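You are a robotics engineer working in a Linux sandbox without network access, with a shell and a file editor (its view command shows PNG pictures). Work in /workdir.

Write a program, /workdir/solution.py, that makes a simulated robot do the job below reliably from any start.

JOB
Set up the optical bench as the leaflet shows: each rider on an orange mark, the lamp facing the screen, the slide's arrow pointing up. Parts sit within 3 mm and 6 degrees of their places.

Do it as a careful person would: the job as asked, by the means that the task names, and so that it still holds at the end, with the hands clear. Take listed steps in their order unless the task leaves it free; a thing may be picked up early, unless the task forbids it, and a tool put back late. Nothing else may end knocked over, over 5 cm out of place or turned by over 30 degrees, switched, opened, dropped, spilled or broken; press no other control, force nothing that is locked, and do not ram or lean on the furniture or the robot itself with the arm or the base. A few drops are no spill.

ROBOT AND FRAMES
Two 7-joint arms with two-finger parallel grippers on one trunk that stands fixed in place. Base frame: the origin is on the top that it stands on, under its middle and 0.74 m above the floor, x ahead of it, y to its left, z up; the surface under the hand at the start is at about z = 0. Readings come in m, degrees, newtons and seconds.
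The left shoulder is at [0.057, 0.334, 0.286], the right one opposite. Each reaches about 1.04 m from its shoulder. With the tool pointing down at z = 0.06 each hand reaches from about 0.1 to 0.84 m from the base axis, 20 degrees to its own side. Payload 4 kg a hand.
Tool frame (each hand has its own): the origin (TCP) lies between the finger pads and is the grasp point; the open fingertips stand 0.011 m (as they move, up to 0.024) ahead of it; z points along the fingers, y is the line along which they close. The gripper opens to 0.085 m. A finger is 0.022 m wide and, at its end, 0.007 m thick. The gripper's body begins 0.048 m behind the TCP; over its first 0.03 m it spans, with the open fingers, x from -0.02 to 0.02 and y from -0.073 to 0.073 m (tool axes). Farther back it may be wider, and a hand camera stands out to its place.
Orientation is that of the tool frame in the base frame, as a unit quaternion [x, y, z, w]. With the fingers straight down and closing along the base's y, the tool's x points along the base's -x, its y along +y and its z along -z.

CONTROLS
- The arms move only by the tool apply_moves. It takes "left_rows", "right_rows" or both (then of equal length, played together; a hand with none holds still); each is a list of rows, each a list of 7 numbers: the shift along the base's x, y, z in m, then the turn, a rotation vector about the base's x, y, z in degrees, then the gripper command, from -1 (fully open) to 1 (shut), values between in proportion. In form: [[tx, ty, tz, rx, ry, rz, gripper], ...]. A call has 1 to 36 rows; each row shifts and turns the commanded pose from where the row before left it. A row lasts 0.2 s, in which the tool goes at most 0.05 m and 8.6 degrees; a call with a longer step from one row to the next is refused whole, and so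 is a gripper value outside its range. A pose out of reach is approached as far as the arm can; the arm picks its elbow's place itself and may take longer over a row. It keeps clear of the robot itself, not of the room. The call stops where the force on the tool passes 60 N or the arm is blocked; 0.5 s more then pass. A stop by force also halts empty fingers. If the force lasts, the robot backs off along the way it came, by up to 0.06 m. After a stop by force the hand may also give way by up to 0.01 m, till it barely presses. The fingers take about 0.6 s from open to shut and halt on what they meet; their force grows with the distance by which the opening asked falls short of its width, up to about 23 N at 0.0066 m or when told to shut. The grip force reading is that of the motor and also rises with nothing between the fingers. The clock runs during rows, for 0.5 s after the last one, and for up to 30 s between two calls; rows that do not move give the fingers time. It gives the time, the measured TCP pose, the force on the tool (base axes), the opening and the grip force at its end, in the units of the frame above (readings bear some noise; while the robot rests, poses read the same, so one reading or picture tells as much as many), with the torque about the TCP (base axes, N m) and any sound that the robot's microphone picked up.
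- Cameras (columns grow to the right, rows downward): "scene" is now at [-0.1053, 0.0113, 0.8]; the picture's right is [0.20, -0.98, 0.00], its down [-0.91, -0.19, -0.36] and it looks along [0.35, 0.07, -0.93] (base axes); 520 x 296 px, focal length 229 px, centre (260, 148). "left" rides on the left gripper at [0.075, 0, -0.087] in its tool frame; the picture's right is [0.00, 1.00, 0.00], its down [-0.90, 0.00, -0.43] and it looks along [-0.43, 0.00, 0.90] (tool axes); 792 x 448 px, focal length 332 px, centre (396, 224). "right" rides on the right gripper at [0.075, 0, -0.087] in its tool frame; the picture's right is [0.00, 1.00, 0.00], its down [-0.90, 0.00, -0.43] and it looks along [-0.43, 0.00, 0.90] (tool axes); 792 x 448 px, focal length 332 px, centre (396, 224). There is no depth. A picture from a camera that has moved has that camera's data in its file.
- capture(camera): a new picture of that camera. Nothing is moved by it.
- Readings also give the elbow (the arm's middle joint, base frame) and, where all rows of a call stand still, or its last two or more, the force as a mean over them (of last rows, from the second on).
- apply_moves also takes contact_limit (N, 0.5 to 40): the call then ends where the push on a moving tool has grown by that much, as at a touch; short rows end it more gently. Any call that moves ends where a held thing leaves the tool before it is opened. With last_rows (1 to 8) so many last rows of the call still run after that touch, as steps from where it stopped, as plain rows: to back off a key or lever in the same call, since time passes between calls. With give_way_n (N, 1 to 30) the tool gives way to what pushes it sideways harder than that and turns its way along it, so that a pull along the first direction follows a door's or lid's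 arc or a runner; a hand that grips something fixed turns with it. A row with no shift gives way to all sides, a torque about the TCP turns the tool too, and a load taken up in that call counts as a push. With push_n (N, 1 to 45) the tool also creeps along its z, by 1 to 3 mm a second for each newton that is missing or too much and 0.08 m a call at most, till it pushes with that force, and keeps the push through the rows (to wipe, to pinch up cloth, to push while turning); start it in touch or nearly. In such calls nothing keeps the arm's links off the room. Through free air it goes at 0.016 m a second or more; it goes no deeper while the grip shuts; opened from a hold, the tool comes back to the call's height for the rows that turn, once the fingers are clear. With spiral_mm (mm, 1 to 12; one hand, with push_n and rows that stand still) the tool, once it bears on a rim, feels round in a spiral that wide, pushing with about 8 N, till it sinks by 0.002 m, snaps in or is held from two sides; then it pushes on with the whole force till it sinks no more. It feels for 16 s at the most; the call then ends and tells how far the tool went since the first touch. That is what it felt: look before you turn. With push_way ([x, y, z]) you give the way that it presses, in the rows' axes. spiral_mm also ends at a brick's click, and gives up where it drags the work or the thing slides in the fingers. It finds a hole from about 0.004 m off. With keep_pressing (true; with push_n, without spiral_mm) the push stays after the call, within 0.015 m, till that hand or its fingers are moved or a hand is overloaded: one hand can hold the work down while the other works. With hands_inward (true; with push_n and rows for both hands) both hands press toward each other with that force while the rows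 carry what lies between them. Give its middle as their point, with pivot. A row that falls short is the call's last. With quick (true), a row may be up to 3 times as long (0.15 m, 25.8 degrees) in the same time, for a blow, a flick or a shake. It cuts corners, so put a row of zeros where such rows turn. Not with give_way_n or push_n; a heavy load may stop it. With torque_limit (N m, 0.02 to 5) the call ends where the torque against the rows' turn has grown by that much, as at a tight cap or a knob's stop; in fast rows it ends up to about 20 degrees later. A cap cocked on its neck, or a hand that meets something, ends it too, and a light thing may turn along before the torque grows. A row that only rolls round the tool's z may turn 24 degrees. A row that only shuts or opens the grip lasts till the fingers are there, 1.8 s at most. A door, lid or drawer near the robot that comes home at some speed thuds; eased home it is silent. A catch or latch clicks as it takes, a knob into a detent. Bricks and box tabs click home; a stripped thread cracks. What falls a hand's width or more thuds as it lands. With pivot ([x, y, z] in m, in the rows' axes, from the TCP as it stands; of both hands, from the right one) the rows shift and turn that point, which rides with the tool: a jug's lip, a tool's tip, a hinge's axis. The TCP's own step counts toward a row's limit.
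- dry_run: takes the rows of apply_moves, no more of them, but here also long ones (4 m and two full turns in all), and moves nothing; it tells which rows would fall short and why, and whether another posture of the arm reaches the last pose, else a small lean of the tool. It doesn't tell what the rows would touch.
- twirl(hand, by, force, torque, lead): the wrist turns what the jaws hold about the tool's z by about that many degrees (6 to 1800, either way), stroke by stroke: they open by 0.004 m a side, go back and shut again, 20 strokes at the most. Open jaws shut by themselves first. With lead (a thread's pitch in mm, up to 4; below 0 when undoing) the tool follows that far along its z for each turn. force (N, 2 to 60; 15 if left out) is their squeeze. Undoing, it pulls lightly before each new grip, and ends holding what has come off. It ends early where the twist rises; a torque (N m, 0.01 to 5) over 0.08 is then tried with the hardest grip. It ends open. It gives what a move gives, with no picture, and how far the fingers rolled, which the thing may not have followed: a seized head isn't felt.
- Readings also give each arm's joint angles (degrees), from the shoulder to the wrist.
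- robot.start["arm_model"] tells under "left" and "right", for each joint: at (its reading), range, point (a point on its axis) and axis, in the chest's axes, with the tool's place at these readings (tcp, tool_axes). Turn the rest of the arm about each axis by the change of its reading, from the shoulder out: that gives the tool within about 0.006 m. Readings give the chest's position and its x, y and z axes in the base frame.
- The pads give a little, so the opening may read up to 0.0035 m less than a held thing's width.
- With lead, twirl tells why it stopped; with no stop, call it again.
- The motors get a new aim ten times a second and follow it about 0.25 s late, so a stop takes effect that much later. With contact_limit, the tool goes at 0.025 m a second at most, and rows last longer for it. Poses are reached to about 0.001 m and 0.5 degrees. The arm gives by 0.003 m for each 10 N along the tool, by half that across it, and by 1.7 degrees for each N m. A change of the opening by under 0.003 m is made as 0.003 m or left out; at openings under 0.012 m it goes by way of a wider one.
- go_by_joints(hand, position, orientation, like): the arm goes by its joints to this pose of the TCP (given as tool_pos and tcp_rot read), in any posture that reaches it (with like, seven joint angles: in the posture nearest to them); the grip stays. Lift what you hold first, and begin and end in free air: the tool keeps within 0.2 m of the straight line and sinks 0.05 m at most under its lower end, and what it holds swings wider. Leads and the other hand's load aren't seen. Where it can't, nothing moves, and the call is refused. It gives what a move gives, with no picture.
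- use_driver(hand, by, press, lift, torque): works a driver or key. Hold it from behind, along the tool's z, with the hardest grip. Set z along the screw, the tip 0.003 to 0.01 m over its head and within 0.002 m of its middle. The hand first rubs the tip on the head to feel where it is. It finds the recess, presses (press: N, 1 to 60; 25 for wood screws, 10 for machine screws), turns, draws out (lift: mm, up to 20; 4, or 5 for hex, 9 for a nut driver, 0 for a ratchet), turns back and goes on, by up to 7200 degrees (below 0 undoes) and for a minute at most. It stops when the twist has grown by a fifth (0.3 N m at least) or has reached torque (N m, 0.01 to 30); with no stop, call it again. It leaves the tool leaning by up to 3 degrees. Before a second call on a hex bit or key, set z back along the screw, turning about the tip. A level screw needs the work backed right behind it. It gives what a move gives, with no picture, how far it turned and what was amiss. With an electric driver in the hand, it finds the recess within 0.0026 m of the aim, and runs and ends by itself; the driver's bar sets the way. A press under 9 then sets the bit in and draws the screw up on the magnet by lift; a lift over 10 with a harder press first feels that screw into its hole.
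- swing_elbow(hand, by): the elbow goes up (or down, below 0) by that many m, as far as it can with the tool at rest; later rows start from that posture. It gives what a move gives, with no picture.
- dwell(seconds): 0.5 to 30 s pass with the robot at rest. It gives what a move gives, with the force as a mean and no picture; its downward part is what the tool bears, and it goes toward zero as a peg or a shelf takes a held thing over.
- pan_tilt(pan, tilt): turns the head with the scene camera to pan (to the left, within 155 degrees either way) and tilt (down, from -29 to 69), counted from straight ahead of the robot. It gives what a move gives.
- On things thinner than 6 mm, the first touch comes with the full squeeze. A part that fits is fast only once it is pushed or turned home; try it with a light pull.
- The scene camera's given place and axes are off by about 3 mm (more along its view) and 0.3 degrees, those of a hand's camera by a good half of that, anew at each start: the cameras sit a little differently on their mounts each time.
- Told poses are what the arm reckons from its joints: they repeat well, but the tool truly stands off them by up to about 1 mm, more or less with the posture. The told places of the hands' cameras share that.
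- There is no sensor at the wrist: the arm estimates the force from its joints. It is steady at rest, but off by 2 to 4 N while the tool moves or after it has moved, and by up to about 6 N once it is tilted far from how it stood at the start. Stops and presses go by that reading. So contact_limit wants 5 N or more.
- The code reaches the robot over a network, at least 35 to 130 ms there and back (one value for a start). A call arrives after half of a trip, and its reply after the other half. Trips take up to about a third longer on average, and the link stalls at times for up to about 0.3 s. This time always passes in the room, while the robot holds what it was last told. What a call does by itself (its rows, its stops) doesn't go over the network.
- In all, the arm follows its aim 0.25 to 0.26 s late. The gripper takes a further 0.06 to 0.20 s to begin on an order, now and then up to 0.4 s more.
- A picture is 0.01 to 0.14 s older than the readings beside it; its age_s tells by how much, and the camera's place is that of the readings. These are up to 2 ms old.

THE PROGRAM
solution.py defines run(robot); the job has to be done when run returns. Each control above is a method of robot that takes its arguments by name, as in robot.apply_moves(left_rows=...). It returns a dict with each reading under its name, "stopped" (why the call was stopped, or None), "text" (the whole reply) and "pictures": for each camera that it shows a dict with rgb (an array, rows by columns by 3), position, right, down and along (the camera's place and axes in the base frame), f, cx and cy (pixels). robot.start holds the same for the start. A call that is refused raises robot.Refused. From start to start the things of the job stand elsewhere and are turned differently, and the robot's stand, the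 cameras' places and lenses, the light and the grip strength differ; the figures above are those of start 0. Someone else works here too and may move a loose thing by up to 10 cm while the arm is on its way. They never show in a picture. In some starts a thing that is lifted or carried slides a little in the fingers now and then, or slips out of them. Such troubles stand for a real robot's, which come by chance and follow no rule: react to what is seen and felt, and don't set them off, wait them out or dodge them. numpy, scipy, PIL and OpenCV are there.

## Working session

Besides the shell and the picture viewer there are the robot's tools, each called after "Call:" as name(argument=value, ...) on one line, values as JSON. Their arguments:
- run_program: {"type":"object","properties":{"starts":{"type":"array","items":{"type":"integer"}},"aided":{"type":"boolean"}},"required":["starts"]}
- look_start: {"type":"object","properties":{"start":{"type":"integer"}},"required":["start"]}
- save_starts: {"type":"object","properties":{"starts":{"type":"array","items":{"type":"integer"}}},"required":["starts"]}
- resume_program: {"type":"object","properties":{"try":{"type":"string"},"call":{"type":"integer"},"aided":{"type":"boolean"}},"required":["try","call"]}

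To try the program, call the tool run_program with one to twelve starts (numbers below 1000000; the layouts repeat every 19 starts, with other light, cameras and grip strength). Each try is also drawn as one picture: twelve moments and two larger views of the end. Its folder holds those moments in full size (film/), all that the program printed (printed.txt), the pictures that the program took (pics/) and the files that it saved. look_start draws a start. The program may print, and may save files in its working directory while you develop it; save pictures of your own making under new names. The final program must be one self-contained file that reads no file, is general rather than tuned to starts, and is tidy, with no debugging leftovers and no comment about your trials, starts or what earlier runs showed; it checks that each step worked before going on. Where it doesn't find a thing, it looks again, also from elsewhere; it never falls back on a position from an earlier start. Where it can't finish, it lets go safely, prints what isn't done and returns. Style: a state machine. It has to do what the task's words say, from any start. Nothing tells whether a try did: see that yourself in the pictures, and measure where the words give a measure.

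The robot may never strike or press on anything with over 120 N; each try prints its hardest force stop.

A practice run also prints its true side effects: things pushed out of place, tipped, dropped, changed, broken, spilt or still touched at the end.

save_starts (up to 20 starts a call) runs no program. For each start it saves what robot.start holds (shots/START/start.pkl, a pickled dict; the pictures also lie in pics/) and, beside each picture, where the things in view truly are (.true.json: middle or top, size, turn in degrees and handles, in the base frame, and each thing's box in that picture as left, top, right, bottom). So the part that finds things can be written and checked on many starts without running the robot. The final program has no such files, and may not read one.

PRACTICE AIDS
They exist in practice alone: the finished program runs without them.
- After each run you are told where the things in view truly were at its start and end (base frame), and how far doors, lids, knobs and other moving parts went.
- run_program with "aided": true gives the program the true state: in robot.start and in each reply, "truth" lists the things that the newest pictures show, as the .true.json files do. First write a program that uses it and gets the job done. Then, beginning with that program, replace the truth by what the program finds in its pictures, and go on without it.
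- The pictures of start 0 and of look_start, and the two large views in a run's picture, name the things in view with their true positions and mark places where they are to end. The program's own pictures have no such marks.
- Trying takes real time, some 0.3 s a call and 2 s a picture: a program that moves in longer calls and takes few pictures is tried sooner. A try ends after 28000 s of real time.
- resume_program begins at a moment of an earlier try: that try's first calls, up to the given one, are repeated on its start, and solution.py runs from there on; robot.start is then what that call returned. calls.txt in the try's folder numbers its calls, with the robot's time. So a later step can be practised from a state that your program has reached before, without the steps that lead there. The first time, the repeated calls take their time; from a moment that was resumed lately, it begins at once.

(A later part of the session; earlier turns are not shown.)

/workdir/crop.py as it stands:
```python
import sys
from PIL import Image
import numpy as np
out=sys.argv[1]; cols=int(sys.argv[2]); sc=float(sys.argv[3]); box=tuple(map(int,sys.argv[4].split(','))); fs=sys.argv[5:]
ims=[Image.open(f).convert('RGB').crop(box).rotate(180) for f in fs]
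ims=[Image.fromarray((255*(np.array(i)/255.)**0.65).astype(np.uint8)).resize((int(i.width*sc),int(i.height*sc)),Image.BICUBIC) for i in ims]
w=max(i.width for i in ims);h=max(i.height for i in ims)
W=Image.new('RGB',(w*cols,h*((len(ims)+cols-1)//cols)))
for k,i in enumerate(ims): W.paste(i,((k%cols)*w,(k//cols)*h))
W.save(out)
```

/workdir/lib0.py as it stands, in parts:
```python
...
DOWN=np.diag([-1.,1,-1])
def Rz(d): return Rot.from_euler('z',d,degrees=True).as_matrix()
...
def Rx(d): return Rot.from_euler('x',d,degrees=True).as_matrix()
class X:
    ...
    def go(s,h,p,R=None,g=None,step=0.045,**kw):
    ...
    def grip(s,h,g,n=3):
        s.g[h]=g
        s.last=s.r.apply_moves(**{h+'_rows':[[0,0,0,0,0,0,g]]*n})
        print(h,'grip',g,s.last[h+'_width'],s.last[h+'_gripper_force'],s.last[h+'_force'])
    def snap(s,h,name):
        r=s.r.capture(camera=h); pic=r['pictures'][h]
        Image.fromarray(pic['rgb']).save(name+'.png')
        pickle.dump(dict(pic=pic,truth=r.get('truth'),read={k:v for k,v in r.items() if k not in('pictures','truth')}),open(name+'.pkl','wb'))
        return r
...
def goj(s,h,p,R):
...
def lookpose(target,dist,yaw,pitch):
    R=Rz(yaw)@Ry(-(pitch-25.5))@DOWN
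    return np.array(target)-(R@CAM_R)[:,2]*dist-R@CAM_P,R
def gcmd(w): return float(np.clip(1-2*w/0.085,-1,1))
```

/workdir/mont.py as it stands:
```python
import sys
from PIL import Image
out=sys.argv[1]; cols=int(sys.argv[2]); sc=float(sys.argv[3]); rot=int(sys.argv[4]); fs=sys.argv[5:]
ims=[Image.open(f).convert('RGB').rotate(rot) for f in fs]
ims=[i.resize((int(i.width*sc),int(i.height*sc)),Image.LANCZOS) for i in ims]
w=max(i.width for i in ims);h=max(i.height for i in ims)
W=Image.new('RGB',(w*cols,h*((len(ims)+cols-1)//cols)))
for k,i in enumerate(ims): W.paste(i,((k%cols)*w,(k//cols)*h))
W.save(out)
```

View /workdir/pics/a.png

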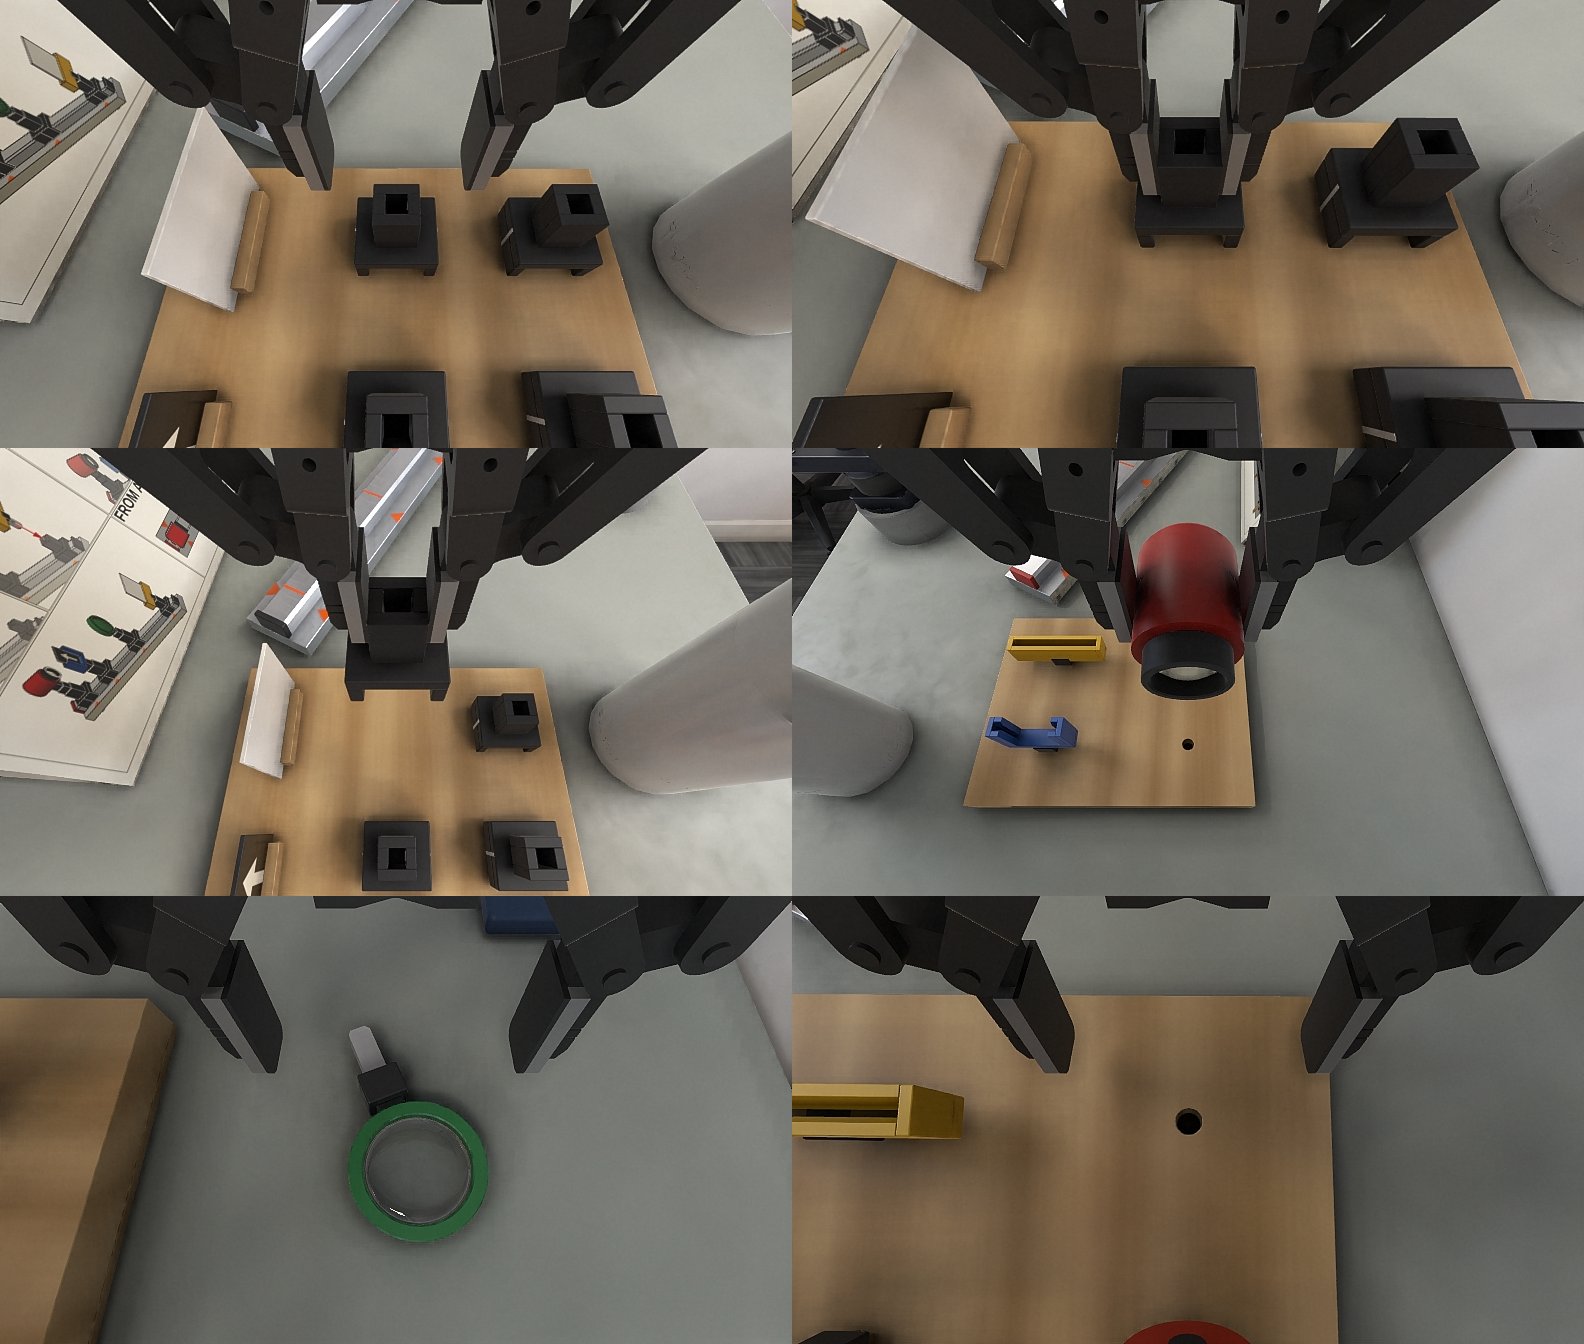

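```bash
cd /workdir && cat > solution.py <<'E'
import sys; sys.path.insert(0,'/workdir')
from lib0 import *
def run(robot):
    x=X(robot)
    O=np.array([0.36,0.0,0.30])
    x.go('right',[0.40,-0.25,0.3])
    x.goj('left',*lookpose([0.36,0.1,0.3],0.17,-90,90))
    x.go('left',*lookpose(O,0.16,-90,90))
    for name,p,yaw,z,zc,w in [('frame',[0.308,-0.33],90,0.085,0.05,0.08),('lens',[0.438,-0.24],90,0.088,0.045,0.08),('clip',[0.31,-0.394],-53,0.068,0.04,0.04)]:
        R=Rz(yaw)@DOWN
        x.goj('right',[*p,0.25],R); x.go('right',[*p,0.14],R,g=gcmd(w)); x.snap('right',name+'_above')
        x.go('right',[*p,z],R); x.grip('right',1); x.snap('right',name+'_held0')
        x.go('right',[*p,z+0.03],R,step=0.005); x.go('right',[*p,0.25],R); x.snap('right',name+'_held')
        x.goj('right',O+[0,-0.08,zc],Rz(90)@DOWN)
        for i,y2 in enumerate([90,45,0]):
            x.go('right',O+[0,0,zc],Rz(y2)@DOWN); x.snap('left',f'{name}{i}')
        x.go('right',O+[0,0,zc],Rx(30)@Rz(30)@DOWN); x.snap('left',f'{name}3')
        x.go('right',O+[0,-0.08,zc],Rz(90)@DOWN)
        x.goj('right',[*p,0.25],R); x.go('right',[*p,z+0.025],R); x.go('right',[*p,z+0.025],R)
        x.go('right',[*p,z-0.003],R,contact_limit=6); print(x.last['stopped'])
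        x.grip('right',gcmd(w)); x.go('right',[*p,0.25],R)
    x.go('left',*lookpose(O+[0,0,0.05],0.3,-90,90))
    x.goj('right',O+[0,0,-0.05],Rz(90)@DOWN)
    for w in (0.085,0.04,0.0):
        x.grip('right',gcmd(w)); x.snap('left','gripA%d'%(w*1000))
    x.go('right',O+[0,0,-0.05],DOWN);x.snap('left','gripB0')
    x.grip('right',-1); x.snap('left','gripB85')
    x.go('right',[0.4,-0.3,0.3],DOWN)
    c=np.array([0.356,0.043,0.03]); u=Rz(-106)[:,0]
    for i,(t,d,yaw,pi) in enumerate([(c-0.2*u,0.15,-106,40),(c-0.2*u,0.15,-16,45),(c+0.2*u,0.15,74,45),(c+0.2*u,0.15,-16,45),(c+0.1*u,0.15,-106,0),(c-0.1*u,0.15,-106,0),([0.508,0.41,0.05],0.17,-90,35),([0.508,0.41,0.05],0.17,0,45),([0.505,0.464,0.05],0.14,-90,10),([0.505,0.464,0.05],0.16,-170,35)]):
        if x.goj('left',*lookpose(t,d+0.14,yaw,pi)):
            x.go('left',*lookpose(t,d,yaw,pi)); x.snap('left',f'rail{i}');x.go('left',*lookpose(t,d+0.14,yaw,pi))
    x.go('left',[0.4,0.45,0.3])
    for i,(t,d,yaw,pi) in enumerate([([0.31,-0.394,0.05],0.14,-53,5),([0.308,-0.33,0.06],0.14,90,5),([0.308,-0.33,0.06],0.15,180,20),([0.6,-0.65,0.2],0.5,-45,60)]):
        if x.goj('right',*lookpose(t,d+0.12,yaw,pi)):
            x.go('right',*lookpose(t,d,yaw,pi)); x.snap('right',f'ob{i}');x.go('right',*lookpose(t,d+0.12,yaw,pi))
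E
```

```text
(no output)
```

Call:
run_program(starts=[16], aided=true)

```text
start 16: the program ran to its end; ended at 249 s after 138 calls; force stops 0; side effects: none; picture: runs/005_start16/film.png
truly, at the start (base frame, m): optical rail middle [0.356, 0.043, 0.021], turned -106.0 degrees; rider middle [0.331, 0.442, 0.047], turned -87.0 degrees; rider middle [0.336, 0.352, 0.047], turned -87.0 degrees; rider middle [0.416, 0.446, 0.047], turned -87.0 degrees; rider middle [0.421, 0.356, 0.047], turned -87.0 degrees; ray lamp middle [0.438, -0.332, 0.049], turned -90.0 degrees; slide frame middle [0.308, -0.33, 0.043], turned -90.0 degrees; mounted lens middle [0.438, -0.24, 0.053], turned -90.0 degrees; screen clip middle [0.31, -0.394, 0.028], turned -143.0 degrees; arrow slide middle [0.505, 0.464, 0.047], turned -87.0 degrees; white screen middle [0.511, 0.361, 0.057], turned -87.0 degrees; optics leaflet middle [0.619, 0.065, 0.133], turned -88.0 degrees; rider board middle [0.418, 0.401, 0.017], turned -87.0 degrees; optics board middle [0.368, -0.285, 0.011], turned -90.0 degrees
truly, at the end (base frame, m): optical rail middle [0.356, 0.043, 0.021], turned -106.0 degrees; rider middle [0.331, 0.442, 0.047], turned -87.0 degrees; rider middle [0.336, 0.352, 0.047], turned -87.0 degrees; rider middle [0.416, 0.446, 0.047], turned -87.0 degrees; rider middle [0.421, 0.356, 0.047], turned -87.0 degrees; ray lamp middle [0.438, -0.332, 0.049], turned -90.0 degrees; slide frame middle [0.305, -0.286, 0.031], turned 91.0 degrees; mounted lens middle [0.399, -0.24, 0.042], turned -90.0 degrees; screen clip middle [0.309, -0.394, 0.028], turned -143.0 degrees; arrow slide middle [0.505, 0.464, 0.047], turned -87.0 degrees; white screen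 middle [0.511, 0.361, 0.057], turned -87.0 degrees; rider board middle [0.418, 0.401, 0.017], turned -87.0 degrees; orange t-shirt middle [0.338, 0.657, 0.026], its own corners (two of the hem, then the upper outer ends) [[0.283, 0.634, 0.006], [0.308, 0.681, 0.002], [0.347, 0.623, 0.001], [0.336, 0.803, 0.007]], the middle of its top edge [0.377, 0.695, 0.002], 20% lying open
  0.2122] err mm [ 1.2 -0.3 -0.4] deg [ 0.1 -0.1 -0.1] F [-0.6, -2.6, -1.1] w 0.0851 pics []
left goj [0.505 0.464 0.222] err [-0.4  0.2 -0.4] [ 0.  -0.1  0.2] q [ -7.  24.   0.  94.  18.  61. -92.] dq [ 1. -0.  2.  0. -1. -0.  1.] t 4.5 None
left go [0.505  0.4393 0.084 ] err mm [ 0.2 -0.1 -0.2] deg [ 0.1  0.2 -0.2] F [-0.3, -0.1, -0.1] w 0.0851 pics []
left go [0.505  0.4636 0.2219] err mm [0.3 0.3 1.2] deg [-0.1 -0.2  0.1] F [0.1, -1.5, -0.6] w 0.0851 pics []
left goj [0.587 0.479 0.222] err [-0.3 -0.   0.4] [ 0.1 -0.  -0.2] q [-21.  44. -13.  58.   9.  88.  -0.] dq [ 0.  0.  0. -0. -0.  0.  0.] t 5.3 None
left go [0.5084 0.4646 0.1076] err mm [ 1.5 -0.2 -0.2] deg [0.2 0.1 0.2] F [-0.9, -1.2, 0.4] w 0.0851 pics []
left go [0.5875 0.4785 0.2223] err mm [-0.5 -0.2 -0.8] deg [-0.4 -0.1  0.3] F [-1.4, -0.4, -1.1] w 0.0851 pics []
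left go [0.4  0.45 0.3 ] err mm [-0.6 -0.4  0. ] deg [ 0.1 -0.2  0.1] F [-0.5, -1.5, 0.2] w 0.0851 pics []
right goj [ 0.32  -0.408  0.201] err [-0.   0.2  0.1] [-0.2 -0.1  0. ] q [  26.   46.   88.  112.  -39.   92. -155.] dq [ 3. -2.  3.  2.  2. -0. -0.] t 3.3 None
right go [ 0.3266 -0.416   0.0817] err mm [ 0.2  0.3 -0.1] deg [0.4 0.  0. ] F [-0.3, -0.2, 0.8] w 0.0848 pics []
right go [ 0.3203 -0.4077  0.2013] err mm [0.2 0.3 0.1] deg [-0.4  0.  -0. ] F [-0.4, -0.4, -0.4] w 0.0848 pics []
right goj [ 0.308 -0.313  0.211] err [-0.2  0.4  0. ] [-0.   0.2  0.1] q [  79.    9.   59.  125.   13.   58. -118.] dq [-2. -3. -3.  1.  3.  1. -2.] t 3.4 None
right go [ 0.308  -0.3024  0.0917] err mm [-0.1 -0.8 -0. ] deg [-0.2 -0.  -0.2] F [-0.7, -1.6, 1.7] w 0.0848 pics []
right go [ 0.308  -0.3129  0.2113] err mm [ 0.3 -0.1  0.1] deg [ 0.3 -0.3  0.1] F [-0.3, -2.4, 1.6] w 0.0848 pics []
right goj [ 0.334 -0.33   0.22 ] err [-0.1  0.6  0.4] [-0.2 -0.1 -0. ] q [ 89. -15.  75. 127.  19.  53. -25.] dq [-3. -3. -3.  2.  3.  1. -3.] t 5.4 None
right go [ 0.293  -0.33    0.1072] err mm [ 0.  -1.  -0.9] deg [0.1 0.1 0. ] F [0.3, -2.2, 0.9] w 0.0848 pics []
right go [ 0.334  -0.33    0.2199] err mm [0.4 1.  1.4] deg [ 0.1 -0.   0. ] F [0.1, -1.6, 0.6] w 0.0848 pics []
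right goj [ 0.299 -0.349  0.481] err [-0.4 -0.   0.5] [-0.1  0.2 -0. ] q [ 16. -22. -13. 101.  28.  90. 109.] dq [ 2.  1.  1. -0.  1.  1. -1.] t 6.2 None
right go [ 0.3724 -0.4224  0.4208] err mm [ 0.1 -0.2 -1.1] deg [-0.1  0.4 -0.1] F [-1.7, -0.5, 1.7] w 0.0848 pics []
right go [ 0.2989 -0.3489  0.4808] err mm [-0.2  0.3  1. ] deg [ 0.3 -0.6  0.1] F [0.2, -1.8, 1.5] w 0.0848 pics []
```

```bash
cd /workdir; d=runs/005_start16; grep -i 'grip\|stop\|refus\|no ik' $d/printed.txt | cut -c1-100;  python crop.py pics/a.png 4 1.8 286,100,506,340 $d/frame[0-3].png $d/lens[0-3].png $d/clip[0-3].png; python crop.py pics/b.png 6 1.1 276,150,516,448 $d/{frame,lens,clip}_held{0,}.png
```

```text
right grip 1 0.0601 26.6 [-1.1, -1.4, 0.1]
STOP stopped in row 1 (right hand): the force on the tool changed by as much as was asked; the comma
stopped in row 1 (right hand): the force on the tool changed by as much as was asked; the commanded 
right grip -0.8823529411764706 0.0799 0.0 [-0.6, -1.0, 0.3]
right grip 1 0.0561 26.4 [-2.1, 0.6, 1.6]
STOP stopped in row 1 (right hand): the force on the tool changed by as much as was asked; the comma
stopped in row 1 (right hand): the force on the tool changed by as much as was asked; the commanded 
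right grip -0.8823529411764706 0.0809 0.0 [-0.3, -0.4, 0.1]
right grip 1 0.0158 27.5 [0.3, -0.8, 1.4]
STOP stopped in row 1 (right hand): the force on the tool changed by as much as was asked; the comma
stopped in row 1 (right hand): the force on the tool changed by as much as was asked; the commanded 
right grip 0.05882352941176472 0.0399 0.1 [0.5, -0.6, 1.6]
right grip -1.0 0.0848 0.1 [-0.6, -1.1, 0.9]
right grip 0.05882352941176472 0.0403 0.0 [-0.6, -1.0, 1.0]
right grip 1.0 0.0 20.4 [-0.7, -0.9, 1.0]
right grip -1 0.0848 0.0 [-0.8, -1.8, 0.6]
no ik left [0.3098858  0.26428292 0.17808667]
refused it found no way there; nothing moved
refused it found no way there; nothing moved
```

View /workdir/pics/a.png

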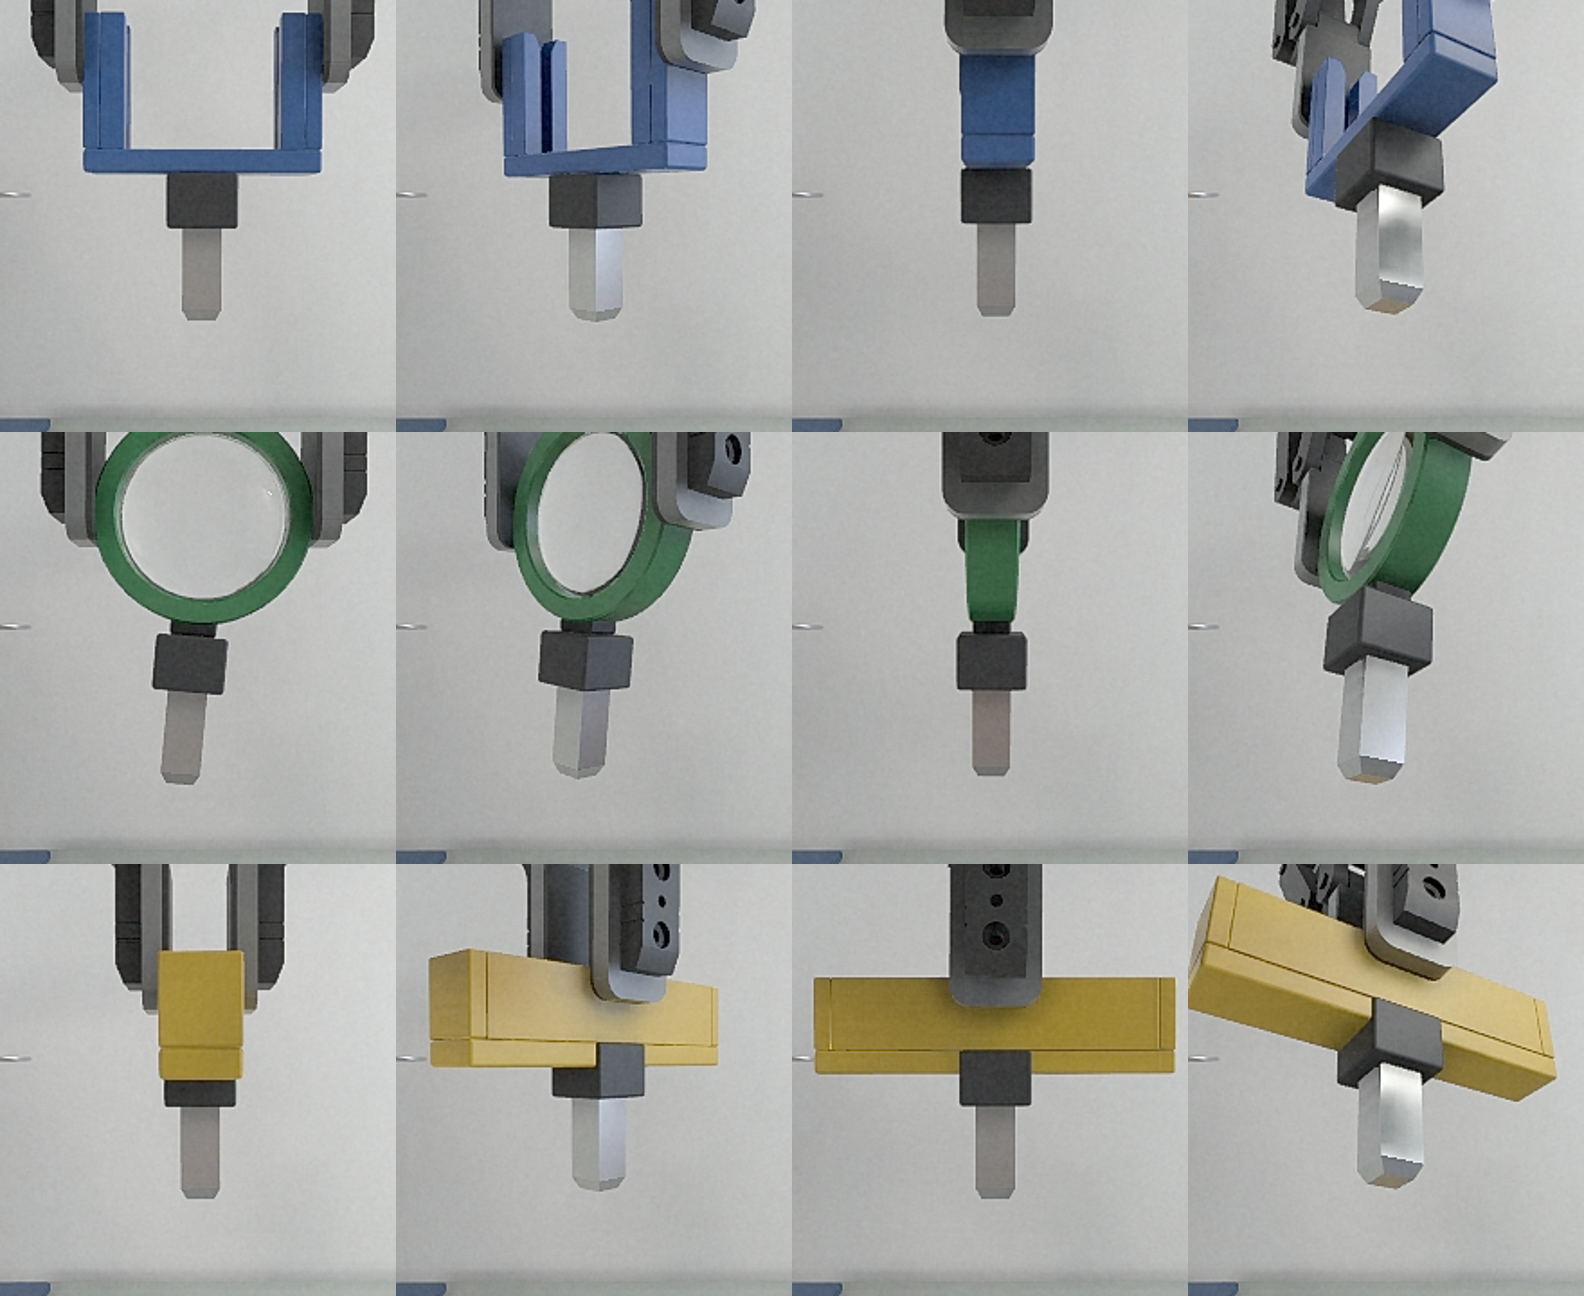

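View /workdir/pics/b.png

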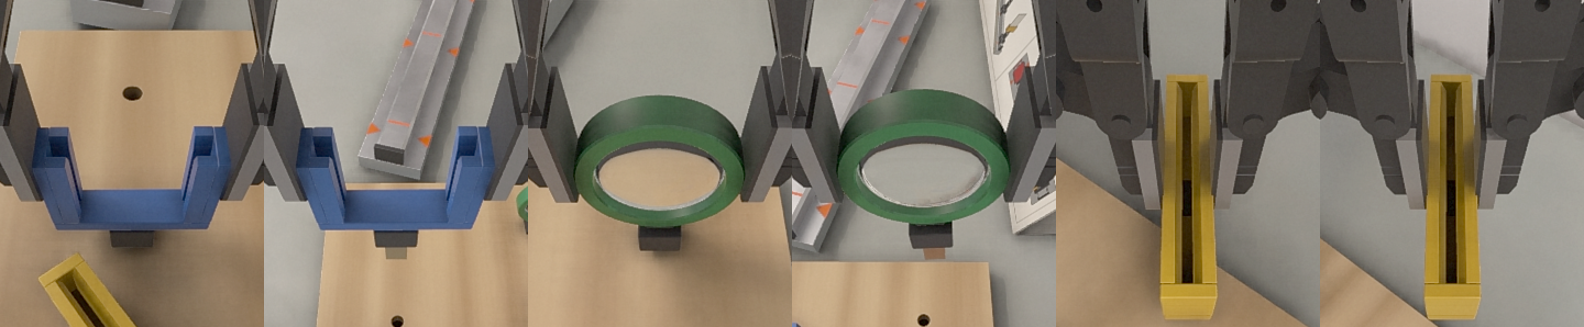

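```bash
cd /workdir && d=runs/005_start16; ls $d/*.png | xargs -n1 basename | tr '\n' ' '; python crop.py pics/a.png 5 1.2 266,60,526,448 $d/gripA85.png $d/gripA40.png $d/gripA0.png $d/gripB0.png $d/gripB85.png; python mont.py pics/b.png 3 0.66 180 $d/rail*.png $d/ob[03].png
```

```text
clip0.png clip1.png clip2.png clip3.png clip_above.png clip_held.png clip_held0.png film.png frame0.png frame1.png frame2.png frame3.png frame_above.png frame_held.png frame_held0.png gripA0.png gripA40.png gripA85.png gripB0.png gripB85.png lens0.png lens1.png lens2.png lens3.png lens_above.png lens_held.png lens_held0.png ob0.png ob1.png ob2.png ob3.png rail0.png rail3.png rail5.png rail6.png rail7.png rail8.png rail9.png 
```

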